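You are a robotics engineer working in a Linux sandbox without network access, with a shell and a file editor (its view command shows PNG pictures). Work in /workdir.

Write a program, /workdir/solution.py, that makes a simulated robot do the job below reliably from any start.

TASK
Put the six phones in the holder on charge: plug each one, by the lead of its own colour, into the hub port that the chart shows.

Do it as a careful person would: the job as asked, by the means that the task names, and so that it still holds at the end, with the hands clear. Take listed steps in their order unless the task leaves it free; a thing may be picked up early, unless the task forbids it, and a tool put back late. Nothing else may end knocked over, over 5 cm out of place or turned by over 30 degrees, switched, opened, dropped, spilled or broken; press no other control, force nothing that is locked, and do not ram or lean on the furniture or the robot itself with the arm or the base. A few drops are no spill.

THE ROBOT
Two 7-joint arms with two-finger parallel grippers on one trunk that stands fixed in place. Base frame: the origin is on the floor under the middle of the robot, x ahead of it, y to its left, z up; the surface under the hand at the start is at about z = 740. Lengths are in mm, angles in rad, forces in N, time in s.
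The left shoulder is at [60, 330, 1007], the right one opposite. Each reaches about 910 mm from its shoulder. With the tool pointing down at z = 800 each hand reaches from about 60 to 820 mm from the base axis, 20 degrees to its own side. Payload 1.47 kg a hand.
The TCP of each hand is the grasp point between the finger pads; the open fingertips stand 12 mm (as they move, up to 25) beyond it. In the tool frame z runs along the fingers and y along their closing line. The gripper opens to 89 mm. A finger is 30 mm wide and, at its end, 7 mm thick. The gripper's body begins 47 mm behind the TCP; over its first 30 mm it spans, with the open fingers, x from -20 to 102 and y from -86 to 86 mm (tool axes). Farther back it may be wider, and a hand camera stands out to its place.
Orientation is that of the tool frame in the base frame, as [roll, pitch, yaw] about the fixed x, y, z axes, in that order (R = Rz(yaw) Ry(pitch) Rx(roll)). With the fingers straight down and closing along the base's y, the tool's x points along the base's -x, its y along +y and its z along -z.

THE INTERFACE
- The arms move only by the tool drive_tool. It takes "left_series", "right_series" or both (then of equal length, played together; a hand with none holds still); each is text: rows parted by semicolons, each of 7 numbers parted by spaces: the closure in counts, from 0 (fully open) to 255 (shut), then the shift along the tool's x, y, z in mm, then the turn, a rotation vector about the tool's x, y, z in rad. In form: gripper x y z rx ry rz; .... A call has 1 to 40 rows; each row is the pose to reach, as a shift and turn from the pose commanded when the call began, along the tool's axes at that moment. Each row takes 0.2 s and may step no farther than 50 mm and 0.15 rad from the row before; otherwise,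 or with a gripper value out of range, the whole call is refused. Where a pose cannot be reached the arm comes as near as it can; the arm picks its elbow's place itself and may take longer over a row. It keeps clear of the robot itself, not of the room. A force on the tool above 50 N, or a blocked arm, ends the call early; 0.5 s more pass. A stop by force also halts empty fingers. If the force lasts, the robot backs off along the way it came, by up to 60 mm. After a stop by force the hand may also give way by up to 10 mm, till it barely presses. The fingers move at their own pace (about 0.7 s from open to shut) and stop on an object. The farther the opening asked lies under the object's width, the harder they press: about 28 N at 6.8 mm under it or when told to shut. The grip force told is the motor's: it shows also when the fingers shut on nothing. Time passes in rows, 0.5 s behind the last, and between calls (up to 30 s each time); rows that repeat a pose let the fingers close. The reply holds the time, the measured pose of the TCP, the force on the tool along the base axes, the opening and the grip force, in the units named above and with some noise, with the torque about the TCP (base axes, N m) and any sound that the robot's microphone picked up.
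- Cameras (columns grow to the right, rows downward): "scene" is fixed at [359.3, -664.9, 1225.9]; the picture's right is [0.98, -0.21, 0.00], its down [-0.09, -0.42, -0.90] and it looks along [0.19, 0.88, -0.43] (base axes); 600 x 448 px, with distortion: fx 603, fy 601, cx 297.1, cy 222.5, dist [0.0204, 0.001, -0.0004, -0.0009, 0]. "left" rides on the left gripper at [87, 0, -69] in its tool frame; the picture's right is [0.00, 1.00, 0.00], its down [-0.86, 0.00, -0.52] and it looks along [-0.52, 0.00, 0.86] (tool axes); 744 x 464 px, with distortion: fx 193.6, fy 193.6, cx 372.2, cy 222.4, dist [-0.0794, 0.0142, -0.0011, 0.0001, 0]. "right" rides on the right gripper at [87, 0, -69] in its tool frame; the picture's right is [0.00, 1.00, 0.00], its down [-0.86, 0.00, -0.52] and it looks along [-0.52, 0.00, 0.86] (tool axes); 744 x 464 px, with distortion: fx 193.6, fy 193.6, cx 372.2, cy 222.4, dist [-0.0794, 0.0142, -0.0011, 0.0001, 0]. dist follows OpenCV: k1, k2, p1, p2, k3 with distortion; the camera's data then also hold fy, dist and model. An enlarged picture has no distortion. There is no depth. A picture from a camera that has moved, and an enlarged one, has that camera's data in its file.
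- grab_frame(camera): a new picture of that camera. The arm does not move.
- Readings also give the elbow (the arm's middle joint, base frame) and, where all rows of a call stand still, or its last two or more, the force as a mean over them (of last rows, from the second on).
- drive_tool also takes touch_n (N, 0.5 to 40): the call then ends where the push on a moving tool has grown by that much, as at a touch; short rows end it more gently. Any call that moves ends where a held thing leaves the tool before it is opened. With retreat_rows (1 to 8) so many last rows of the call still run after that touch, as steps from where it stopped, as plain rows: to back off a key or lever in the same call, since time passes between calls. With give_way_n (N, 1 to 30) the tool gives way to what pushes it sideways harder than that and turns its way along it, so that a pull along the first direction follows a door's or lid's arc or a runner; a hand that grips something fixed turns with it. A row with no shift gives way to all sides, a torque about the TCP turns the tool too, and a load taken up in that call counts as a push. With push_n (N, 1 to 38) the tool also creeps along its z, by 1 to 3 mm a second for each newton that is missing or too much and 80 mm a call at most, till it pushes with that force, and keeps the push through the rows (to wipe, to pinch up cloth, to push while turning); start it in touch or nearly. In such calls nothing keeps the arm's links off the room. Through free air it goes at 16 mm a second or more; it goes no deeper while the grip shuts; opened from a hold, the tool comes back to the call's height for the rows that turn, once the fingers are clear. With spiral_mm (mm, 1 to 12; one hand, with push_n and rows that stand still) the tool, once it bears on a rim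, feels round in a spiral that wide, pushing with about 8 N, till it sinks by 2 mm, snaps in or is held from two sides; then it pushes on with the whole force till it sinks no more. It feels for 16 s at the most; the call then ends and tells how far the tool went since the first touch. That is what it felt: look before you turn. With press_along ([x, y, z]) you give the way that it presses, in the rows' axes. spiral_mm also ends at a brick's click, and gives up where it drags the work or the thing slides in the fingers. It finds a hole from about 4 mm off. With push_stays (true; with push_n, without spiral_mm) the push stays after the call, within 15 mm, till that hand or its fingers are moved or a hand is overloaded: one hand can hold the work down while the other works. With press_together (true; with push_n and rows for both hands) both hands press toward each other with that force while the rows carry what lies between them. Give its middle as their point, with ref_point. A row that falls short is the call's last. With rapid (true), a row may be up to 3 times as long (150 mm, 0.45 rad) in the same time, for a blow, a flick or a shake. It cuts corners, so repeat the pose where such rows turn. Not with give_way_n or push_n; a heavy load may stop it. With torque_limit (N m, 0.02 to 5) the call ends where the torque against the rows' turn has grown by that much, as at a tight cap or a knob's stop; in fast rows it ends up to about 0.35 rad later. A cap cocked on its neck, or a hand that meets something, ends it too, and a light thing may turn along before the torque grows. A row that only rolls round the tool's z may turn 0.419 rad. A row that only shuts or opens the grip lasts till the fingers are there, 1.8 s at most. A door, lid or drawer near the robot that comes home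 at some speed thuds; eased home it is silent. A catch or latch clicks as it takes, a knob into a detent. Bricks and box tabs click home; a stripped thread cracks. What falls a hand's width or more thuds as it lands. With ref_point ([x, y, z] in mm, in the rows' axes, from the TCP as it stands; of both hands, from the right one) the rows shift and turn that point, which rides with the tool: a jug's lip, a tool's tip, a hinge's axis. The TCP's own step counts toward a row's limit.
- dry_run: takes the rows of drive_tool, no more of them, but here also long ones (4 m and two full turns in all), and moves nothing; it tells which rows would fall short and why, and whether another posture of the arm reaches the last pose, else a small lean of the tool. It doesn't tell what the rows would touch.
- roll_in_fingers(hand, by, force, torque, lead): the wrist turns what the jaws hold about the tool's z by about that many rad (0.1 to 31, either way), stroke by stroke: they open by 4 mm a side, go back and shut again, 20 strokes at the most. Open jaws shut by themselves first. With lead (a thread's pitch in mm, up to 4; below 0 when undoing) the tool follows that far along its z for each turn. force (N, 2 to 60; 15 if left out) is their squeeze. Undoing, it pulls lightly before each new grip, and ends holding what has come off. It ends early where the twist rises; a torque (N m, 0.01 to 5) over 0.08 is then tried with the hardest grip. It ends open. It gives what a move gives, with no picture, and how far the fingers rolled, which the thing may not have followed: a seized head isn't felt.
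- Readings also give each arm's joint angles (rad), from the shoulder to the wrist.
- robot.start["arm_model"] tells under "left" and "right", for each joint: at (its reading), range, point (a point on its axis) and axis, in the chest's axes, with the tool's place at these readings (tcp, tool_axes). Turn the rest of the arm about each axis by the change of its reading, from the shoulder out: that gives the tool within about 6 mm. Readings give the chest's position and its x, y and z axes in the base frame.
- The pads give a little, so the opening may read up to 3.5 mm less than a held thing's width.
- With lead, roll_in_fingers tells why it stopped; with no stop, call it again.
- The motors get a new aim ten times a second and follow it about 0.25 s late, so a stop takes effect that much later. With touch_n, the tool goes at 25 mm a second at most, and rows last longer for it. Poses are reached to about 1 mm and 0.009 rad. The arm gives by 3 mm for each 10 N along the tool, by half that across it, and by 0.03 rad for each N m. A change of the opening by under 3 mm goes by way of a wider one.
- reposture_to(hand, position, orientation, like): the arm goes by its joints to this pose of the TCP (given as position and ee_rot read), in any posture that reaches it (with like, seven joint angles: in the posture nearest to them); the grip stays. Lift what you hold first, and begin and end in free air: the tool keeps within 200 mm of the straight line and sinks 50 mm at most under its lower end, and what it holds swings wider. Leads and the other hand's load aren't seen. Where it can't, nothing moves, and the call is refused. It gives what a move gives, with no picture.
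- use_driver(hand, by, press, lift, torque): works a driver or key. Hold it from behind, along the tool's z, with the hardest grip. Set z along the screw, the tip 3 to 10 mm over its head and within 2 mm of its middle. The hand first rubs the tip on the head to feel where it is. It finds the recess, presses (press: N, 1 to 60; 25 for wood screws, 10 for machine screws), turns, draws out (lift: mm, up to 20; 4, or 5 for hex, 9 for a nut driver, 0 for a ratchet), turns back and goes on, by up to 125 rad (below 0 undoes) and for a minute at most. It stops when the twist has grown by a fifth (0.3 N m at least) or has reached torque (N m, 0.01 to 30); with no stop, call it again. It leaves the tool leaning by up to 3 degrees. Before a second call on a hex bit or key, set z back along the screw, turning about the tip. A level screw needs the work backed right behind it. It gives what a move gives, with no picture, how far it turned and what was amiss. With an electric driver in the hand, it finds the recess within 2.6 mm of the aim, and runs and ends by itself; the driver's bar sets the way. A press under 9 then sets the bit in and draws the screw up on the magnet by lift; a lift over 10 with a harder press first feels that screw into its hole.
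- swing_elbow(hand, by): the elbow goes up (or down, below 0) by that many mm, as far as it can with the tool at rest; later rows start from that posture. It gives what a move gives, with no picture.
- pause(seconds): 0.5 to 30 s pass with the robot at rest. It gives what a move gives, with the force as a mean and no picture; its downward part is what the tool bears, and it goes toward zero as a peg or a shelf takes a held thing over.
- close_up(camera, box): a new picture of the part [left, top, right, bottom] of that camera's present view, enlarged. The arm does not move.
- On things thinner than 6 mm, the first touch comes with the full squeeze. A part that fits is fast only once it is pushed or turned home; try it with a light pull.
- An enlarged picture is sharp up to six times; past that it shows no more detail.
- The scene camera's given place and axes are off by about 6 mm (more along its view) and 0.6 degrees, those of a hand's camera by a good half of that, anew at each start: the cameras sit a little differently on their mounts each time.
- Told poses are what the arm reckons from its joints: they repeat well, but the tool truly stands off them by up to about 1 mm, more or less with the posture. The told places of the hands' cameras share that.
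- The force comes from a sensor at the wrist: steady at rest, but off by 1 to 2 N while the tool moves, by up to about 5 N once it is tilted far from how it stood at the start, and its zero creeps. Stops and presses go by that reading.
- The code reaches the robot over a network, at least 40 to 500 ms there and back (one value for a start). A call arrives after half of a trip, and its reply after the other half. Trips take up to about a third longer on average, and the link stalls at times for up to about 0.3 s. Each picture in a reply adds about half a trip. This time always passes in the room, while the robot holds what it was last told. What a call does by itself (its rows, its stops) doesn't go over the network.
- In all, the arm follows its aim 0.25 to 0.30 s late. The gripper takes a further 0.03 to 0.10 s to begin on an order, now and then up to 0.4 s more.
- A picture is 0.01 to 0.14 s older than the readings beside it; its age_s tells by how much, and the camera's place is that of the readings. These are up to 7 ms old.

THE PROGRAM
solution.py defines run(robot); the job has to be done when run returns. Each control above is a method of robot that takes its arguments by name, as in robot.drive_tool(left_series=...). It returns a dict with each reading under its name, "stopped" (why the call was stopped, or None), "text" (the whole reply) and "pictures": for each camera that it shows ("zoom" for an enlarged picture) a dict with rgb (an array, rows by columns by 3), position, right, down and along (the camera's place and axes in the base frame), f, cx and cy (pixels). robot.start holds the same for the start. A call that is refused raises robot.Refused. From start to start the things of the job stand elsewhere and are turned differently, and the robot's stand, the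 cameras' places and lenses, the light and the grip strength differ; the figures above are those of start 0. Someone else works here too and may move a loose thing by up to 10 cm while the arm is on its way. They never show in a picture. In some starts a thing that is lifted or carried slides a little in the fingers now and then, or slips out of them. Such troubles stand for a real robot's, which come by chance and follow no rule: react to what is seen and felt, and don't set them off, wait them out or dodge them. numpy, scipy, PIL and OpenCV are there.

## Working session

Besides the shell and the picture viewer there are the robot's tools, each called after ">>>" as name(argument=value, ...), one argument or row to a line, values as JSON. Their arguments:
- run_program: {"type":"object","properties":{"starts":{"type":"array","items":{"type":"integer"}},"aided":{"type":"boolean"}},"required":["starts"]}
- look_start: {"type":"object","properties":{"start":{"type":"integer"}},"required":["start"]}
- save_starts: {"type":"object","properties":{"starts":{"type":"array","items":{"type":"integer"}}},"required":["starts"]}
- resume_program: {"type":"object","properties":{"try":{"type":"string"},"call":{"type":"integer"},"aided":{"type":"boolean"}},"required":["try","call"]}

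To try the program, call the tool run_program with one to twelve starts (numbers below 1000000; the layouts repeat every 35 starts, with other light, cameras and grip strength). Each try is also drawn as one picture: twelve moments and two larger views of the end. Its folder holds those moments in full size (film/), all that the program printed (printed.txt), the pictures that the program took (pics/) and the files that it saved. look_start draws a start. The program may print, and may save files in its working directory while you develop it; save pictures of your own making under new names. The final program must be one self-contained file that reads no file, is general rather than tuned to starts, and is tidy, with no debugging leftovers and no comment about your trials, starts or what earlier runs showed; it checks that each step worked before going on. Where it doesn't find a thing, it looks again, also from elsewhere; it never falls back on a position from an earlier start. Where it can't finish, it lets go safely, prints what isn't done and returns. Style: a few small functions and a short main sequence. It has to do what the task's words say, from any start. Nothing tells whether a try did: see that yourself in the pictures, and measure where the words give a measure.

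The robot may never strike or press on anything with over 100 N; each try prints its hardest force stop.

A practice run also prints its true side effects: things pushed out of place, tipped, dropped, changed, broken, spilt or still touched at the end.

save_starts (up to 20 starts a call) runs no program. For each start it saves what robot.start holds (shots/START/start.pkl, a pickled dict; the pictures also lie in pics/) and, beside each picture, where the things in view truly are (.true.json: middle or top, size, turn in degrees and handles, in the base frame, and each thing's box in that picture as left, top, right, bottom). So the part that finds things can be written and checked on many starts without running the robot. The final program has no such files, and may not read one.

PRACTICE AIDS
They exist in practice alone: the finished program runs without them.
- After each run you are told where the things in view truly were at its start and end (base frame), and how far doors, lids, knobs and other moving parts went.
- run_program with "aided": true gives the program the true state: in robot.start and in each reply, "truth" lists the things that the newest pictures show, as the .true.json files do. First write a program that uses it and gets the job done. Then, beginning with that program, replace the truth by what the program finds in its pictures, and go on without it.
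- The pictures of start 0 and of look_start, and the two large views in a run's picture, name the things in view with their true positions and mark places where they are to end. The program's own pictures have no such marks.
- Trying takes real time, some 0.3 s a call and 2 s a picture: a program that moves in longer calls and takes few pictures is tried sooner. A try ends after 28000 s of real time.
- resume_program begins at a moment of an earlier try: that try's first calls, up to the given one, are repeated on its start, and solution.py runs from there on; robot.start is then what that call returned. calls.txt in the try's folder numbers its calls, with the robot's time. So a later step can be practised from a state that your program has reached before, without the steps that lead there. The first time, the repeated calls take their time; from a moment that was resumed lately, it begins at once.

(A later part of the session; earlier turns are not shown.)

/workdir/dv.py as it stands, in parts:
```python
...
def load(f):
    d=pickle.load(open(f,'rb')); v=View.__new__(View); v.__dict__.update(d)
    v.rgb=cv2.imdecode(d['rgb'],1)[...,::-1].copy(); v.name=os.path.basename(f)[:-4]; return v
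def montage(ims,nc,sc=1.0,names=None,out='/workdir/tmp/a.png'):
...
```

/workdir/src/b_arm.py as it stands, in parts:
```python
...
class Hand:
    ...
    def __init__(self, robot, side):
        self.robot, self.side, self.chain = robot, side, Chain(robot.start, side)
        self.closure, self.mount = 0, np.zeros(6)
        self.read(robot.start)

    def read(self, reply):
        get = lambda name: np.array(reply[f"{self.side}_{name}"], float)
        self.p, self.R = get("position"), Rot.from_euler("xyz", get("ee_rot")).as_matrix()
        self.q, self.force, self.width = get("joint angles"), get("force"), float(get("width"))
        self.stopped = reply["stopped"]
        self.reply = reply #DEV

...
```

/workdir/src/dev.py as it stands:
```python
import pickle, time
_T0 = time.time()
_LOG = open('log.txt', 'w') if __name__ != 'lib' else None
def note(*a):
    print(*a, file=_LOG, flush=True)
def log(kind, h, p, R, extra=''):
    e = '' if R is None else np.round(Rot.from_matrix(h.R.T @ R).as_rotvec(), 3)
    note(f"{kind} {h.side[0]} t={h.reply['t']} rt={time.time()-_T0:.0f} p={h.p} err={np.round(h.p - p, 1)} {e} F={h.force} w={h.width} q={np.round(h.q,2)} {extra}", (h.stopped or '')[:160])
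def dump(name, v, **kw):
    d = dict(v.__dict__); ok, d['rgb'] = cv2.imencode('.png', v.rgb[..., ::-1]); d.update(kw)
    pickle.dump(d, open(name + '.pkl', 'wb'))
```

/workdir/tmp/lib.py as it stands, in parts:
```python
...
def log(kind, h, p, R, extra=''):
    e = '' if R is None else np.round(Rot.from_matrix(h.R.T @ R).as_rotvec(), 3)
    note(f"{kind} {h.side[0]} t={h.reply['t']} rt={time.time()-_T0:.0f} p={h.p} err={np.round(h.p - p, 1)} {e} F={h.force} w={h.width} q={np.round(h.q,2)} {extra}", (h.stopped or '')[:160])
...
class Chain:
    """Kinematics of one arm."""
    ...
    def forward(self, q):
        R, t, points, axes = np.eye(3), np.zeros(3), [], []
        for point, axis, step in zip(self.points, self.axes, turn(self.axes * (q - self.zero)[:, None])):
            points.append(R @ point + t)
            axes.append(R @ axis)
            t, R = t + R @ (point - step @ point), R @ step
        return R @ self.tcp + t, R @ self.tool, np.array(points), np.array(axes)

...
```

View /workdir/tmp/a.png

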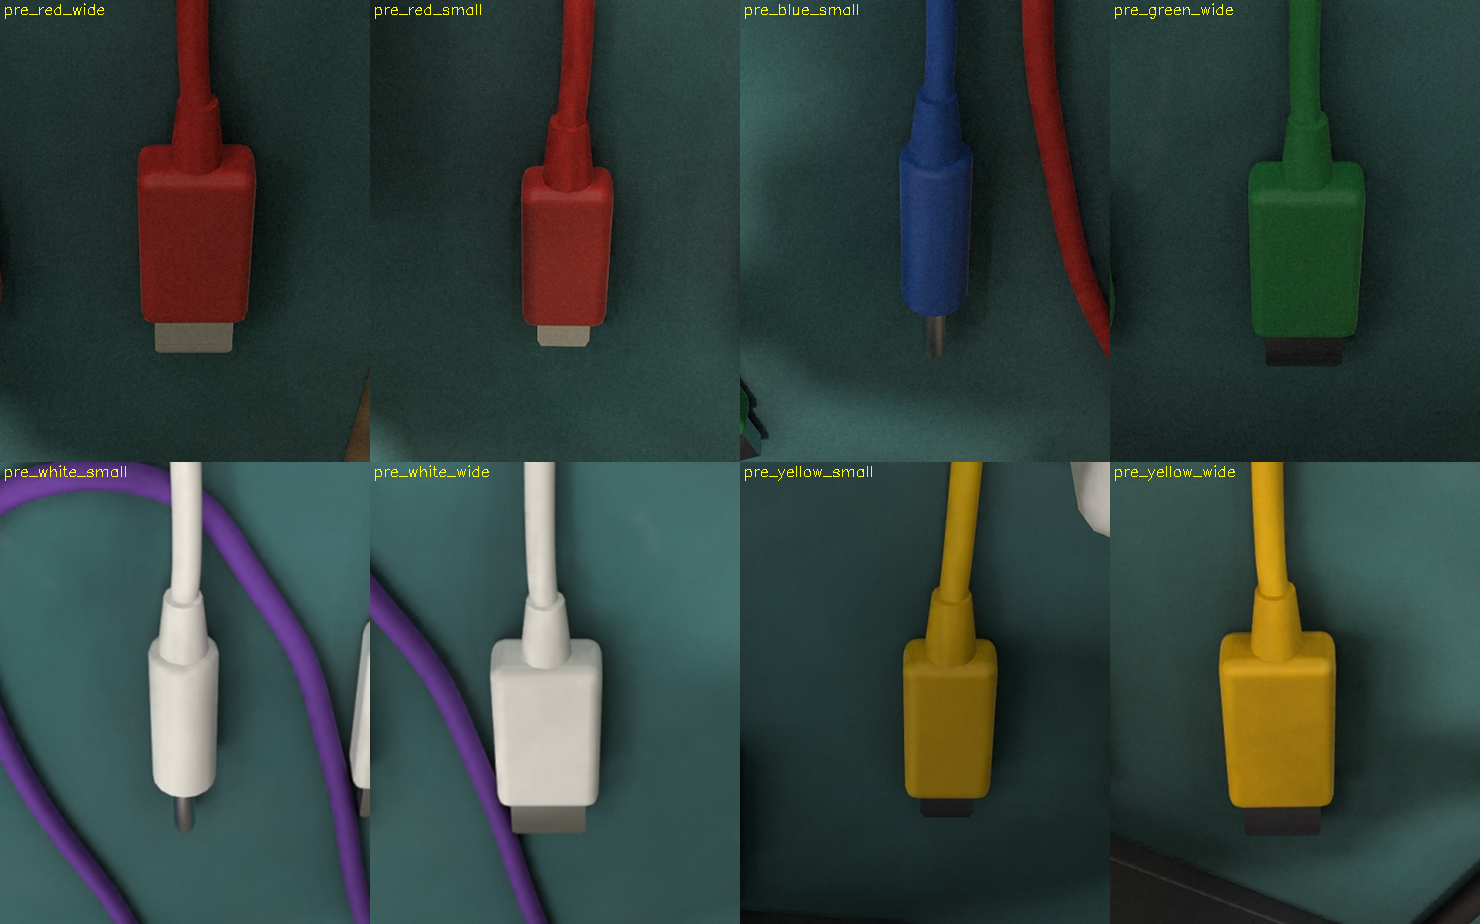

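```bash
cd /workdir; cat > src/c_view.py <<'E'
class View:
    """A picture of a hand's camera, placed with the correction of that camera's mount."""

    def __init__(self, picture, hand, riding=False):
        self.rgb, self.white, self.paints = np.asarray(picture["rgb"]), hand.white, {}
        self.focal = np.array([picture["f"], picture.get("fy", picture["f"])])
        self.centre = np.array([picture["cx"], picture["cy"]])
        self.dist = np.array(picture.get("dist", np.zeros(5)), float)
        self.told = np.array(picture["position"]), np.column_stack([picture[k] for k in ("right", "down", "along")])
        if riding:
            start = hand.robot.start
            back = hand.R @ Rot.from_euler("xyz", start[f"{hand.side}_ee_rot"]).as_matrix().T
            self.told = hand.p + back @ (self.told[0] - start[f"{hand.side}_position"]), back @ self.told[1]
        self.place(hand.mount)
        self.tool, self.mount = (hand.p.copy(), hand.R.copy()), hand.mount.copy() #DEV

    def place(self, mount):
        self.eye, self.axes = self.told[0] + self.told[1] @ mount[:3], self.told[1] @ turn(mount[3:])
        return self

    def project(self, points):
        local = (np.asarray(points, float) - self.eye) @ self.axes
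        xy = local[..., :2] / np.maximum(local[..., 2:], 1)
        r2 = np.minimum((xy ** 2).sum(-1, keepdims=True), 9)
        k1, k2, p1, p2, _ = self.dist
        xy = xy * (1 + k1 * r2 + k2 * r2 ** 2 + 2 * (xy @ [p2, p1])[..., None]) + r2 * [p2, p1]
        return xy * self.focal + self.centre

    def ray(self, point):
        return unit(point - self.eye)

    def sample(self, points, image):
        return pick(image, self.project(points))

    def paint(self, colour):
        """For each pixel about 1 where it shows that colour, and about 0 elsewhere."""
        if colour not in self.paints:
            rgb = cv2.GaussianBlur(self.rgb.astype(np.float32), (0, 0), 0.7) / self.white
            light = rgb.mean(-1)
            tint = (rgb - light[..., None]) / (light[..., None] + 0.04)
            if colour == "white":
                amount = light * (1.6 - 3 * np.linalg.norm(tint, axis=-1))
            else:
                hue = np.array(PAINTS[colour]) / np.mean(PAINTS[colour]) - 1
                along, across = tint @ unit(hue), tint @ unit(np.cross(hue, np.ones(3)))
                amount = (along - 1.3 * abs(across)) / np.linalg.norm(hue) * 1.4
            self.paints[colour] = np.clip(amount, 0, 1).astype(np.float32)
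        return self.paints[colour]


def pick(image, pixels):
    pixels = np.atleast_3d(pixels.T).T.astype(np.float32) if pixels.ndim < 3 else pixels.astype(np.float32)
    return cv2.remap(image, pixels[..., 0], pixels[..., 1], cv2.INTER_LINEAR)


def sheet(middle, half_height, half_width, step, up=X, left=Y):
    """A grid of points in a plane, laid out like a picture of it."""
    rows = step * np.arange(round(half_height / step), -round(half_height / step) - 1, -1)[:, None, None]
    columns = step * np.arange(round(half_width / step), -round(half_width / step) - 1, -1)[None, :, None]
    return middle + rows * up + columns * left


def best_match(image, pattern, grid):
    """The grid point on which a pattern fits the image best, and how well."""
    _, score, _, (column, row) = cv2.minMaxLoc(cv2.matchTemplate(image, pattern, cv2.TM_CCOEFF_NORMED))
    return grid[row + pattern.shape[0] // 2, column + pattern.shape[1] // 2], score


E
python3 - <<'E'
s=open('/workdir/src/c_view.py').read()
s=s.replace('''    pixels = np.atleast_3d(pixels.T).T.astype(np.float32) if pixels.ndim < 3 else pixels.astype(np.float32)
    return cv2.remap(image, pixels[..., 0], pixels[..., 1], cv2.INTER_LINEAR)
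''','''    flat = pixels.reshape(-1, pixels.shape[-2], 2).astype(np.float32)
    return cv2.remap(image, flat, None, cv2.INTER_LINEAR).reshape(pixels.shape[:-1] + image.shape[2:])
''')
open('/workdir/src/c_view.py','w').write(s)
E
cat > src/a_head.py <<'E'
import itertools
from collections import namedtuple

import cv2
import numpy as np
from scipy.optimize import least_squares, linear_sum_assignment
from scipy.spatial.transform import Rotation as Rot

X, Y, Z = np.eye(3)
TABLE = 740.0
PAINTS = {"red": (0.62, 0.17, 0.15), "blue": (0.16, 0.28, 0.54), "green": (0.19, 0.47, 0.27),
          "yellow": (0.88, 0.71, 0.13), "purple": (0.52, 0.35, 0.75), "white": (1.0, 1.0, 1.0)}

# A plug: width, thickness and length of its body, radius of its edges, length of its tip, size of its socket.
Kind = namedtuple("Kind", "name width thick length radius tip socket")
WIDE = Kind("wide", 16.0, 9.0, 30.0, 1.8, 7.0, (6.6, 14.2))
FLAT = Kind("flat", 13.0, 8.0, 27.0, 1.8, 6.0, (5.0, 10.5))
ROUND = Kind("round", 10.0, 10.0, 30.0, 5.0, 10.0, (4.8, 4.8))
PORTS = np.outer(85 - 34 * np.arange(6), Y)


def unit(v):
    return np.asarray(v, float) / np.linalg.norm(v)


def turn(vector):
    return Rot.from_rotvec(vector).as_matrix()


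def frame(z, x):
    """The rotation with this z axis whose x axis lies nearest to x."""
    z = unit(z)
    x = unit(x - z * np.dot(x, z))
    return np.column_stack([x, np.cross(z, x), z])


E
cat > src/d_hub.py <<'E'
def find_hub(view):
    """Rough middle of the hub's row of ports, and how well it matches."""
    grid = sheet(np.array([560, 60, TABLE + 35]), 240, 400, 2.0)
    x, y, _ = sheet(np.zeros(3), 56, 124, 2.0).transpose(2, 0, 1)
    pattern = ((x > -40) & (x < 30) & (abs(y) < 106)).astype(np.float32)
    pattern[(abs(x) < 4) & (abs(y) < 94) & (abs(y % 34 - 17) < 7)] = -1
    return best_match(view.sample(grid, view.rgb.min(-1).astype(np.float32)), pattern, grid)


def find_socket(view, guess, kind, colour, reach):
    """The socket near a guessed place on a level face of that colour, and how well it matches."""
    half = np.array(kind.socket) / 2
    grid = sheet(guess, *(half + 1.6 + reach), 0.2)
    offsets = abs(sheet(np.zeros(3), *(half + 1.6), 0.2)[..., :2] / half)
    pattern = ((np.linalg.norm(offsets, axis=-1) if kind is ROUND else offsets.max(-1)) > 1).astype(np.float32)
    soften = lambda image: cv2.GaussianBlur(image, (0, 0), 2.5)
    return best_match(soften(view.sample(grid, view.paint(colour))), soften(pattern), grid)


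def hub_white(view, hub):
    """The colour in which a camera shows the white top of the hub."""
    pixels = view.sample(sheet(hub - 5 * X, 28, 96, 2.0), view.rgb).reshape(-1, 3).astype(float)
    return np.median(pixels[pixels.sum(1) >= np.median(pixels.sum(1))], axis=0)


def fit_ports(views, hub):
    """The camera's mount and the hub's place and turn that agree best with the ports in several views."""
    seen = []
    for view in views:
        rough, _ = hub_near(view, hub)
        for port in PORTS:
            at, score = find_socket(view, rough + port, WIDE, "white", 7)
            if score > 0.8:
                seen.append((view, port, view.project(at), np.linalg.norm(at - view.eye) / view.focal[0]))

    def misses(v):
        off = [(view.place(v[:6]).project(v[6:9] + turn(Z * v[9]) @ port) - pixel) * scale / 0.3
               for view, port, pixel, scale in seen]
        return np.r_[np.ravel(off), v[:3] / 2.5, v[3:6] / 0.005, (v[6:9] - hub) / [30, 30, 2], v[9]]

    fit = least_squares(misses, np.r_[np.zeros(6), hub, 0], loss="soft_l1", x_scale="jac")
    note('ports', len(seen), np.round(fit.x, 3), 'rms', np.std(fit.fun[:2 * len(seen)]) * 0.3) #DEV
    return fit.x[:6], fit.x[6:9], fit.x[9], len(seen)


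def hub_near(view, hub):
    """The middle of the row of ports near a guessed place."""
    grid = sheet(hub, 24, 116, 0.5)
    x, y, _ = sheet(np.zeros(3), 8, 100, 0.5).transpose(2, 0, 1)
    pattern = 1 - ((abs(x) < 3.3) & (abs(y % 34 - 17) < 7.1)).astype(np.float32)
    return best_match(view.sample(grid, view.paint("white")), pattern, grid)


E
sed -i 's/self.closure, self.mount = 0, np.zeros(6)/self.closure, self.mount, self.white = 0, np.zeros(6), np.full(3, 210.0)/' src/b_arm.py
sed -i "s/^_LOG = .*/_LOG = open('log.txt', 'w') if __name__ != 'lib' else None/; s/d = dict(v.__dict__); ok/d = dict(v.__dict__); d['paints'] = {}; ok/" src/dev.py
sed -i "s/v=View.__new__(View); v.__dict__.update(d)/v=View.__new__(View); v.white=np.full(3,210.); v.paints={}; v.__dict__.update(d)/" dv.py
cat > tmp/cal.py <<'E'
from dv import *
out={}
for d in sorted(glob.glob('runs/00[78]_*')):
    for side in ('left','right'):
        vs=[load(f'{d}/{side}_hub{k}.pkl') for k in range(3)]; hub=vs[0].hub.copy(); hub[2]=775
        if any(np.linalg.norm(v.eye-hub)>330 for v in vs): continue
        W=hub_white(vs[0],hub)
        if W.sum()<250: continue
        for v in vs: v.white=W
        print(d[5:],side,end=' ')
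        m,h,yaw,n=fit_ports(vs,hub); out[d,side]=(m,h,W)
pickle.dump(out,open('tmp/cal.pkl','wb'))
E
python3 tmp/cal.py
```

```text
007_start0 left ports 18 [ -2.58   2.51   2.26  -0.     0.     0.   544.03 129.58 774.54  -0.01] rms 0.0598599466500333
007_start0 right ports 18 [  1.01  -3.08  -2.2    0.01   0.     0.   544.99 129.84 774.7    0.  ] rms 0.0697096038122899
007_start14 left ports 12 [  0.29  -0.89   3.11   0.     0.    -0.01 394.74  12.51 774.58   0.01] rms 0.05350298569081319
007_start14 right ports 12 [  0.58   0.52   5.38   0.    -0.    -0.   395.06  13.04 774.83  -0.  ] rms 0.06693057660889329
008_start12 left ports 13 [ -0.44   2.27   1.43  -0.    -0.    -0.01 494.98  79.8  774.86   0.01] rms 0.1649920546913021
008_start12 right ports 12 [ -0.44  -0.06   0.18   0.     0.    -0.01 494.96  80.57 775.22   0.  ] rms 0.0571840600602197
008_start16 right ports 18 [  0.23   0.81  -0.1   -0.    -0.     0.01 545.87  29.48 773.68  -0.01] rms 0.051999037422978976
008_start2 left ports 18 [ -0.13   1.44  -3.3   -0.     0.01  -0.01 495.43  79.35 775.96   0.01] rms 0.1580928873893898
008_start2 right ports 15 [  0.78   0.93  -5.38  -0.    -0.     0.   493.71  81.13 776.35  -0.01] rms 0.08433653055461972
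008_start20 right ports 18 [ -0.09   0.16  -0.17   0.    -0.01  -0.01 543.14  28.19 776.72   0.  ] rms 0.085234874050215
008_start22 right ports 18 [  1.51  -0.22   0.7   -0.     0.     0.01 543.34  29.66 774.81   0.  ] rms 0.05676215279691822
008_start29 left ports 18 [  2.78   2.16  -2.06  -0.     0.     0.   493.81  79.62 774.76   0.  ] rms 0.06788090282811463
008_start29 right ports 18 [  2.49  -1.53   0.49  -0.    -0.     0.01 494.89  79.07 774.18  -0.01] rms 0.07588475161725668
008_start4 right ports 15 [ -3.56   2.25   3.16  -0.    -0.    -0.   545.62  30.53 775.15   0.  ] rms 0.0549984783394558
008_start8 right ports 15 [  0.05  -0.69  -3.19  -0.    -0.     0.   543.16  29.04 773.51  -0.  ] rms 0.06928752662366122
```

```bash
cd /workdir; sed -i 's|/ \[30, 30, 2\]|/ [30, 30, 0.8]|' src/d_hub.py; python3 tmp/cal.py >/dev/null
cat > src/e_plug.py <<'E'
# A plug's place is the middle of its body's front face; its axes are its way, its width and its thickness.
Plug = namedtuple("Plug", "colour kind at axes score", defaults=[0.0])


def body_points(kind):
    """Points on the rounded rims of a plug's body, in its own axes."""
    angles = np.radians(np.arange(7.5, 360, 15))
    ways = np.c_[np.cos(angles), np.sin(angles)]
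    core = np.sign(ways) * (np.array([kind.width, kind.thick]) / 2 - kind.radius)
    rims = []
    for bend in np.radians([0, 30, 60, 90]):
        back, rim = BEVEL * (1 - np.sin(bend)), core + ways * (kind.radius - BEVEL * (1 - np.cos(bend)))
        rims += [np.c_[np.full(len(rim), x), rim] for x in (-back, back - kind.length)]
    return np.vstack(rims)


def outline(view, plug, count=72):
    """Evenly spread points on the body's outline in a view, in its own axes, with their outward ways."""
    points = body_points(plug.kind)
    pixels = view.project(plug.at + points @ plug.axes.T)
    hull = cv2.convexHull(pixels.astype(np.float32), returnPoints=False)[:, 0]
    hull = np.r_[hull, hull[0]]
    sides = np.diff(pixels[hull], axis=0)
    run = np.r_[0, np.cumsum(np.linalg.norm(sides, axis=1))]
    marks = (np.arange(count) + 0.5) / count * run[-1]
    way = sides[np.searchsorted(run, marks) - 1]
    normals = np.c_[way[:, 1], -way[:, 0]] / np.linalg.norm(way, axis=1, keepdims=True)
    return np.column_stack([np.interp(marks, run, column) for column in points[hull].T]), normals


def edges(view, colour, pixels, normals, reach):
    """How many pixels out along each normal the colour ends, and how plainly."""
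    steps = np.linspace(-reach, reach, 41)
    lines = pixels[:, None] + steps[:, None] * normals[:, None]
    gap = max(1.5, reach / 8) * normals[:, None]
    paint, rgb = view.paint(colour), view.rgb.astype(np.float32)
    jump = np.linalg.norm(pick(rgb, lines - 0.6 * gap) - pick(rgb, lines + 0.6 * gap), axis=-1)
    ends = np.clip(pick(paint, lines - 2 * gap) - pick(paint, lines + 2 * gap), 0, 1)
    best = (jump * ends ** 2 * (1 - 0.5 * (steps / reach) ** 2)).argmax(1)
    return steps[best], ends[np.arange(len(best)), best]


def fit_plug(view, guess, slack, reaches=(3, 2, 1, 0.7)):
    """The plug whose outline fits a view best; slack tells how freely it shifts and turns about its own axes."""
    middle = guess.axes[:, 0] * -guess.kind.length / 2
    def moved(v):
        spin = turn(guess.axes @ v[3:])
        return guess._replace(at=guess.at + guess.axes @ v[:3] + middle - spin @ middle, axes=spin @ guess.axes)

    scale = view.focal[0] / ((guess.at - view.eye) @ view.axes[:, 2])
    blur, v = 0.5 + 0.05 * scale, np.zeros(6)
    for reach in reaches:
        points, normals = outline(view, moved(v))
        seen = lambda v: (lambda plug: view.project(plug.at + points @ plug.axes.T))(moved(v))
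        pixels = seen(v)
        out, plain = edges(view, guess.colour, pixels, normals, max(reach * scale, 2.0))
        off = lambda v: ((seen(v) - pixels) * normals).sum(1) - out
        loose = max(blur, reach * scale / 6)
        for _ in range(4):
            now = off(v)
            J = np.column_stack([(off(v + 1e-3 * e) - now) / 1e-3 for e in np.eye(6)])
            weight = plain / (loose ** 2 + now ** 2) / 4
            stiff = 1 / np.square(slack)
            v = v - np.linalg.solve(J.T * weight @ J + np.diag(stiff), J.T * weight @ now + stiff * v)
    return moved(v)._replace(score=np.mean(np.minimum(2 * plain, 1) * np.exp(-0.5 * (off(v) / blur) ** 2)))


E
sed -i 's/^PORTS = /BEVEL = 1.6\nPORTS = /' src/a_head.py
cat >> dv.py <<'E'
def calib(v,d,side):
    m,h,W=pickle.load(open('/workdir/tmp/cal.pkl','rb'))[d,side]; v.white=W; v.place(m); v.hub=h; return v
def draw(v,plug,im=None,col=(255,0,255)):
    im=v.rgb.copy() if im is None else im
    pts,_=outline(v,plug)
    for u in v.project(plug.at+np.vstack([pts,[[plug.kind.tip,0,0]]])@plug.axes.T): cv2.circle(im,tuple(np.round(u*16).astype(int)),16,col,-1,cv2.LINE_AA,4)
    return im
E
cat > tmp/pf.py <<'E'
from dv import *
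import collections
cal=pickle.load(open('tmp/cal.pkl','rb'))
items=[]
for f in sorted(glob.glob('runs/00[78]_*/pre_*.pkl')):
    d=os.path.dirname(f); _,c,k=os.path.basename(f)[:-4].split('_'); side='left' if c in('red','blue','green') else 'right'
    if (d,side) not in cal: continue
    v=calib(load(f),d,side); t=v.truth
    yaw=np.radians(t['yaw']+90); a=np.array([np.cos(yaw),np.sin(yaw),0]); C=np.array(t['centre'])
    if np.linalg.norm(v.eye-C)>200 or t['foot_top_z'][1]>752: continue
    kind=WIDE if k=='wide' else ROUND if c in('blue','white') else FLAT
    C[2]=740+kind.thick/2
    items.append((f,v,Plug(c,kind,C+a*(t['size'][2]/2-kind.tip),frame(Z,a))))
for base in (WIDE,FLAT,ROUND):
  for L in np.arange(-2,2.1,1):
    for r in ((1.6,2.2) if base is not ROUND else (5,)):
        res=[]
        for f,v,g in items[::2]:
            if g.kind is not base: continue
            p=fit_plug(v,g._replace(kind=base._replace(length=base.length+L,radius=r)),[5,5,5,.02,.02,.2])
            res.append([p.score,*(g.axes.T@(p.at-g.at))])
        res=np.array(res); print(base.name,base.length+L,r,len(res),np.median(res,0),res.std(0))
E
time python3 tmp/pf.py
```

```text
wide 28.0 1.6 11 [ 0.81 -1.1  -0.93 -0.15] [0.03 0.98 0.78 0.61]
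wide 28.0 2.2 11 [ 0.84 -1.58 -0.94  0.2 ] [0.03 0.98 0.78 0.59]
wide 29.0 1.6 11 [ 0.67 -0.82 -0.94 -0.72] [0.03 1.1  0.78 0.56]
wide 29.0 2.2 11 [ 0.68 -1.26 -0.97 -0.29] [0.04 1.1  0.78 0.44]
wide 30.0 1.6 11 [ 0.65 -1.24 -0.91  0.13] [0.02 1.04 0.78 0.66]
wide 30.0 2.2 11 [ 0.66 -1.52 -0.92  0.7 ] [0.02 0.83 0.78 0.65]
wide 31.0 1.6 11 [ 0.63 -0.77 -0.9   0.12] [0.03 0.83 0.78 0.59]
wide 31.0 2.2 11 [ 0.65 -1.41 -0.91  0.77] [0.03 0.82 0.78 0.62]
wide 32.0 1.6 11 [ 0.61 -1.39 -0.9   0.16] [0.03 1.23 0.78 0.57]
wide 32.0 2.2 11 [ 0.64 -1.99 -0.89  0.76] [0.03 1.3  0.78 0.6 ]
flat 25.0 1.6 12 [ 0.79 -1.59  0.28  1.45] [0.02 0.91 0.74 0.78]
flat 25.0 2.2 12 [ 0.84 -2.17  0.25  1.97] [0.01 0.92 0.75 0.78]
flat 26.0 1.6 12 [ 0.76 -0.42  0.26  0.18] [0.02 0.91 0.74 0.81]
flat 26.0 2.2 12 [ 0.81 -0.8   0.26  0.64] [0.01 0.92 0.74 0.8 ]
flat 27.0 1.6 12 [ 0.69 -0.65  0.25  0.4 ] [0.01 0.88 0.74 0.82]
flat 27.0 2.2 12 [ 0.7  -1.07  0.27  0.89] [0.01 0.91 0.74 0.83]
flat 28.0 1.6 12 [ 0.66 -0.93  0.25  0.61] [0.01 0.87 0.74 0.8 ]
flat 28.0 2.2 12 [ 0.68 -1.57  0.26  1.45] [0.01 0.89 0.74 0.8 ]
flat 29.0 1.6 12 [ 0.64 -1.1   0.27  0.76] [0.01 0.85 0.75 0.79]
flat 29.0 2.2 12 [ 0.67 -1.49  0.25  1.42] [0.01 0.91 0.74 0.82]
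round 28.0 5 11 [ 0.75 -3.9   0.08  1.86] [0.03 0.84 0.84 0.87]
round 29.0 5 11 [ 0.72 -3.5   0.08  1.67] [0.04 0.9  0.84 0.78]
round 30.0 5 11 [ 0.72 -4.04  0.09  2.2 ] [0.04 0.8  0.84 0.81]
round 31.0 5 11 [ 0.69 -3.31  0.08  1.53] [0.04 0.84 0.84 0.71]
round 32.0 5 11 [ 0.68 -3.8   0.09  1.67] [0.04 0.78 0.84 0.82]
real	0m3.960s
user	0m3.884s
sys	0m0.216s
```

```bash
cd /workdir; python3 - <<'E'
exec(open('tmp/pf.py').read().split('for base in')[0])
from scipy.optimize import minimize
ims=[]
for base,L0 in ((WIDE,28),(FLAT,25.5),(ROUND,26.5)):
    its=[(f,v,g) for f,v,g in items if g.kind is base][::2]
    for L in (L0-1,L0-.5,L0,L0+.5):
      for r in ((2.0,2.6,3.2) if base is not ROUND else (5,)):
       for bev in (1.0,2.0):
        lib.BEVEL=bev
        res=[]
        for f,v,g in its:
            p=fit_plug(v,g._replace(kind=base._replace(length=L,radius=r)),[5,5,5,.02,.02,.2])
            res.append([p.score,*(g.axes.T@(p.at-g.at))])
        res=np.array(res)
        if np.median(res[:,0])>0.82 or base is ROUND: print(base.name,L,r,bev,np.median(res,0))
    lib.BEVEL=1.6
    for f,v,g in its[:2]:
        p=fit_plug(v,g._replace(kind=base._replace(length=L0,radius=5 if base is ROUND else 2.4)),[5,5,5,.02,.02,.2]); ims.append(draw(v,p)[100:400,260:490])
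montage(ims,6,1.1)
E
```

```text
wide 27 2.0 1.0 [ 0.83 -2.62 -0.59  0.46]
wide 27 2.6 1.0 [ 0.83 -3.06 -0.61  0.96]
wide 27.5 2.0 2.0 [ 0.85 -2.91 -0.6   1.43]
wide 27.5 2.6 2.0 [ 0.84 -3.42 -0.61  2.  ]
wide 28 2.0 2.0 [ 0.87 -2.31 -0.6   0.77]
wide 28 2.6 2.0 [ 0.84 -2.83 -0.6   1.35]
wide 28.5 2.0 2.0 [ 0.85 -1.68 -0.6   0.11]
flat 24.5 2.0 1.0 [ 0.83 -1.94  0.5   1.5 ]
flat 24.5 2.6 1.0 [ 0.84 -2.51  0.5   2.21]
flat 25.0 2.6 1.0 [ 0.83 -1.81  0.5   1.43]
flat 25.5 2.0 2.0 [ 0.85 -1.7   0.5   1.91]
flat 25.5 2.6 2.0 [ 0.82 -2.28  0.5   2.52]
flat 26.0 2.0 2.0 [ 0.85 -0.98  0.5   1.18]
flat 26.0 2.6 2.0 [ 0.84 -1.6   0.5   1.87]
round 25.5 5 1.0 [ 0.8  -5.37 -0.4   2.68]
round 25.5 5 2.0 [ 0.74 -5.3  -0.42  2.26]
round 26.0 5 1.0 [ 0.83 -4.61 -0.41  1.97]
round 26.0 5 2.0 [ 0.73 -5.71 -0.42  2.51]
round 26.5 5 1.0 [ 0.81 -4.14 -0.42  1.22]
round 26.5 5 2.0 [ 0.75 -5.46 -0.4   3.07]
round 27.0 5 1.0 [ 0.75 -4.04 -0.43  0.67]
round 27.0 5 2.0 [ 0.81 -4.65 -0.41  2.66]
```

View /workdir/tmp/a.png

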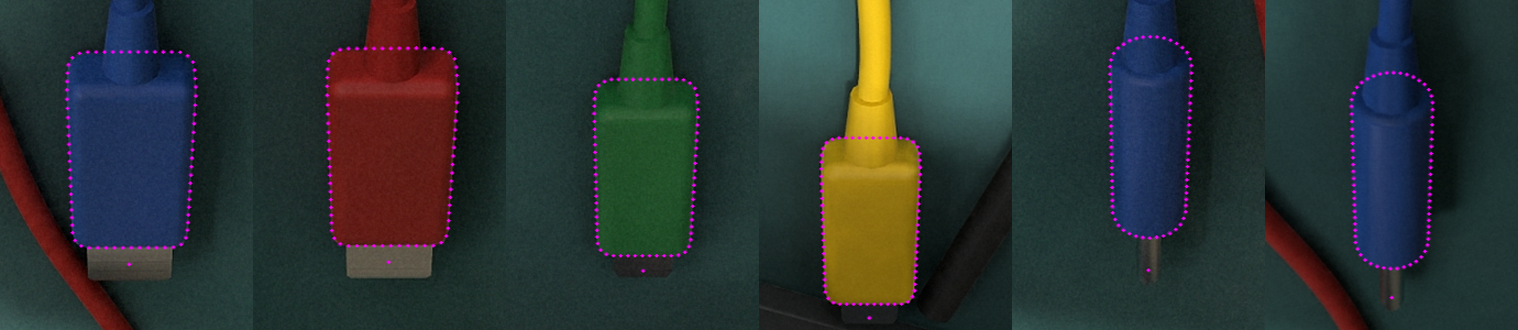

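```bash
cd /workdir; python3 - <<'E'
import re,glob,pickle
from dv import *
st=pickle.load(open('shots/0/start.pkl','rb')); C={'l':Chain(st,'left'),'r':Chain(st,'right')}
for f in ['runs/007_start0/log.txt','runs/008_start2/log.txt']:
    last={}
    for l in open(f):
        m=re.match(r'(move|repo) (\w) t=([\d.]+).* p=\[(.*?)\] err=\[(.*?)\].* q=\[(.*?)\]',l)
        if not m: continue
        q=np.array(m[6].split(),float); p=np.array(m[4].split(),float); s=m[2]
        if m[1]=='move' and s in last and np.linalg.norm(p-last[s][1])>50:
            q0=last[s][0]; e=C[s].forward(q)[2][3]; e0=C[s].forward(q0)[2][3]
            print(s,m[3],p-last[s][1],'q0',q0,'dq',q-q0,'elbow',e0.round(),(e-e0).round())
        last[s]=(q,p)
E
sed -n 1,12p runs/008_start20/log.txt | cut -c1-330
```

```text
repo l t=2.5 rt=2 p=[ 408.4  315.  1016.2] err=[-0.1  0.4 -0.1] [0.004 0.001 0.003] F=[-0.1 -0.1  0. ] w=88.9 q=[-0.07 -0.48  0.1   2.36  0.04  1.21 -1.57] [-0.01 -0.    0.01  0.    0.   -0.   -0.  ] 
repo l t=5.0 rt=4 p=[ 399.9  369.9 1000.1] err=[-0.1 -0.1  0.1] [ 0.001  0.001 -0.002] F=[ 0.  -0.2  0.3] w=88.9 q=[-0.12 -0.54  0.    2.47  0.01  1.12 -0.13] [-0. -0.  0. -0.  0. -0.  0.] 
repo r t=8.0 rt=6 p=[ 403.9  -69.2 1016.3] err=[0.5 0.1 0.4] [-0.003 -0.001  0.002] F=[-0.4 -0.1  0.4] w=88.9 q=[ 0.89 -0.28 -0.08  2.26 -0.41  1.04 -0.56] [ 0.08 -0.01 -0.07  0.   -0.03  0.01  0.02] 
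repo r t=11.0 rt=9 p=[440.8  -0.  936. ] err=[-0.3 -0.  -0. ] [-0.001  0.003 -0.001] F=[-0.7 -0.1  0.9] w=88.9 q=[ 0.76 -0.04  0.05  2.32 -0.72  0.6   1.36] [ 0.08 -0.   -0.08 -0.   -0.01  0.    0.  ] 
hub [544.  26. 776.] 0.8551674485206604
repo r t=12.5 rt=12 p=[445.3 -44.  871.5] err=[ 0.2 -0.  -0.5] [ 0.003  0.003 -0.002] F=[-0.4  0.1  0.5] w=88.9 q=[ 0.69  0.01  0.    2.45 -0.96  0.42  1.53] [ 0.05 -0.   -0.05  0.   -0.   -0.    0.  ] 
repo r t=14.3 rt=15 p=[455.  -18.5 865.7] err=[0.  0.4 0. ] [ 0.001  0.001 -0.001] F=[-0.6 -0.3  1.1] w=88.9 q=[ 0.8   0.13  0.06  2.36 -1.43  0.68  2.08] [ 0.06 -0.   -0.07  0.    0.   -0.01 -0.  ] 
repo r t=15.8 rt=16 p=[463.8   5.9 859.1] err=[-0.5 -0.1 -0.1] [ 0.003 -0.003 -0.001] F=[-0.4 -1.   1.5] w=88.9 q=[ 0.98  0.26 -0.    2.37 -1.9   0.95  2.62] [ 0.03 -0.   -0.04  0.   -0.   -0.02  0.  ] 
repo r t=18.1 rt=19 p=[604.5  26.1 973.3] err=[-0.7  0.1 -0.1] [-0.003  0.001  0.001] F=[-0.2 -1.7  1.8] w=88.9 q=[ 0.8   0.36  0.    2.06 -2.15  1.02  2.55] [ 0.02  0.   -0.03 -0.    0.01 -0.01  0.  ] 
repo r t=21.2 rt=25 p=[609.8  21.3 966.4] err=[-0.2 -0.1  0.7] [0.002 0.    0.   ] F=[-0.5 -0.6  1.1] w=88.9 q=[ 0.77  0.35 -0.02  1.87 -1.42  0.78  1.85] [ 0.01  0.   -0.01  0.   -0.   -0.01  0.  ] 
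repo r t=23.0 rt=27 p=[615.7  15.7 959. ] err=[-0.3 -0.3  0.4] [ 0.    -0.001  0.002] F=[-0.6 -0.1  0.6] w=88.9 q=[ 0.72  0.34 -0.11  1.84 -0.69  0.53  1.15] [ 0.    0.   -0.01 -0.    0.01  0.   -0.  ] 
repo r t=25.2 rt=30 p=[616.  -83.5 958.7] err=[0.  0.5 0.1] [ 0.    -0.002  0.002] F=[-0.6  0.   0.9] w=88.9 q=[ 0.59  0.18 -0.15  2.08 -0.69  0.38  1.03] [-0.07 -0.    0.07 -0.   -0.02  0.01  0.01] Traceback (most recent call last):
  File "<stdin>", line 6, in <module>
FileNotFoundError: [Errno 2] No such file or directory: 'runs/007_start0/log.txt'
```

```bash
cd /workdir; python3 - <<'E'
import re,glob,pickle
from dv import *
st=pickle.load(open('shots/0/start.pkl','rb')); C={'l':Chain(st,'left'),'r':Chain(st,'right')}
for f in ['runs/008_start2/log.txt','runs/008_start29/log.txt']:
    last={}
    for l in open(f):
        m=re.match(r'(move|repo) (\w) t=([\d.]+).* p=\[(.*?)\] err=\[(.*?)\].* q=\[(.*?)\]',l)
        if not m: continue
        q=np.array(m[6].split(),float); p=np.array(m[4].split(),float); s=m[2]
        if m[1]=='move' and s in last and np.linalg.norm(p-last[s][1])>50 and p[2]<900:
            q0=last[s][0]; e=C[s].forward(q)[2][3]; e0=C[s].forward(q0)[2][3]
            print(s,m[3],(p-last[s][1]).round(),'q0',q0,'dq',q-q0,'elbow',e0.round(),(e-e0).round())
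        last[s]=(q,p)
E
```

```text
r 36.0 [  2.  -2. -95.] q0 [ 0.63  0.33 -0.07  1.83 -0.22  0.75 -2.34] dq [-0.01  0.15 -0.01  0.08 -0.07 -0.22  0.07] elbow [ 179. -248. 1267.] [ 31.  20. -24.]
r 39.5 [ -0.  -1. -93.] q0 [ 0.55  0.26 -0.04  1.93 -0.23  0.72 -2.38] dq [ 0.    0.16 -0.01  0.07 -0.07 -0.23  0.07] elbow [ 168. -266. 1277.] [ 36.  21. -24.]
r 43.3 [ -1.   0. -94.] q0 [ 0.51  0.04 -0.06  2.2  -0.33  0.72 -2.09] dq [ 0.    0.19 -0.01  0.07 -0.11 -0.24  0.12] elbow [ 117. -302. 1298.] [ 47.  26. -17.]
r 46.8 [  1.   1. -91.] q0 [ 0.46 -0.03 -0.06  2.28 -0.33  0.7  -2.12] dq [-0.02  0.19 -0.01  0.07 -0.12 -0.25  0.13] elbow [ 100. -314. 1301.] [ 50.  22. -14.]
l 92.8 [  2.  -1. -67.] q0 [ 1.5  -0.21 -1.56  2.27 -0.43  0.61 -2.73] dq [ 0.49 -0.07 -0.53  0.05 -0.22 -0.16  0.17] elbow [ 108.  394. 1294.] [ 37.  14. -12.]
l 97.0 [  0.   1. -93.] q0 [ 0.63 -0.21 -0.61  2.47 -0.3   0.56 -2.78] dq [ 0.03  0.27 -0.03  0.09  0.28 -0.32 -0.2 ] elbow [  62.  365. 1303.] [ 64. -47.  -6.]
l 101.0 [ -1.  -0. -94.] q0 [ 0.37 -0.15 -0.27  2.44 -0.2   0.56 -2.77] dq [-0.01  0.23  0.    0.08  0.03 -0.3   0.  ] elbow [  71.  341. 1304.] [ 63. -24.  -9.]
l 104.8 [  0.   1. -92.] q0 [ 0.14  0.06  0.09  2.22 -0.14  0.59 -2.77] dq [ 0.    0.18 -0.03  0.07 -0.11 -0.25  0.08] elbow [ 128.  315. 1296.] [ 51.  -6. -17.]
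l 108.4 [  0.   2. -93.] q0 [ 0.3   0.09 -0.    2.17 -0.16  0.61 -2.7 ] dq [ 0.01  0.18 -0.03  0.08 -0.1  -0.26  0.11] elbow [ 135.  307. 1294.] [ 48. -15. -19.]
r 35.6 [ -1.  -0. -94.] q0 [ 0.69  0.37 -0.09  1.74 -0.3   0.92 -1.85] dq [-0.01  0.14  0.    0.09 -0.05 -0.22  0.08] elbow [ 182. -235. 1261.] [ 27.  20. -24.]
r 39.2 [ -0.  -1. -96.] q0 [ 0.64  0.26 -0.06  1.9  -0.32  0.87 -1.85] dq [ 0.    0.15 -0.01  0.08 -0.07 -0.22  0.09] elbow [ 163. -257. 1277.] [ 31.  23. -22.]
r 43.1 [  0.  -1. -94.] q0 [ 0.5   0.28 -0.04  1.89 -0.29  0.79 -2.13] dq [-0.01  0.14 -0.02  0.09 -0.07 -0.23  0.09] elbow [ 176. -269. 1274.] [ 33.  15. -21.]
r 46.9 [  0.  -0. -93.] q0 [ 0.42  0.2  -0.02  2.01 -0.3   0.74 -2.17] dq [ 0.01  0.16 -0.02  0.06 -0.08 -0.22  0.1 ] elbow [ 160. -286. 1284.] [ 39.  18. -21.]
l 94.6 [ -1.   1. -93.] q0 [-0.41  0.91  0.75  0.97  2.53 -1.15  0.14] dq [-0.02  0.04 -0.06  0.21 -0.05  0.23  0.08] elbow [ 308.  399. 1157.] [  4.  10. -12.]
l 105.1 [  0.  -1. -74.] q0 [-0.81  0.41  0.87  1.91 -0.5   0.71 -2.78] dq [ 0.1   0.12 -0.13  0.05 -0.15 -0.15  0.12] elbow [ 191.  409. 1262.] [ 30.  12. -22.]
l 116.8 [  0.  -0. -90.] q0 [-0.24  0.05  0.18  2.22  0.19  0.61  2.6 ] dq [ 0.02  0.18  0.    0.07  0.02 -0.25 -0.03] elbow [ 126.  337. 1297.] [ 50.  10. -17.]
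l 120.5 [  0.   1. -92.] q0 [-0.18  0.03  0.18  2.25  0.16  0.6   2.69] dq [ 0.02  0.19  0.    0.07  0.02 -0.27 -0.03] elbow [ 121.  331. 1298.] [ 53.   7. -17.]
l 127.6 [  0.   1. -95.] q0 [ 1.59  0.51 -1.51  2.18  0.74  0.74  2.75] dq [-0.29  0.06  0.38  0.05  0.22 -0.21 -0.15] elbow [ 110.  183. 1261.] [ 43. -11. -20.]
l 131.2 [ -1.  -0. -95.] q0 [ 1.64  0.62 -1.53  2.15  0.84  0.81  2.77] dq [-0.22  0.06  0.33  0.05  0.21 -0.2  -0.14] elbow [ 100.  155. 1244.] [ 38. -14. -21.]
```

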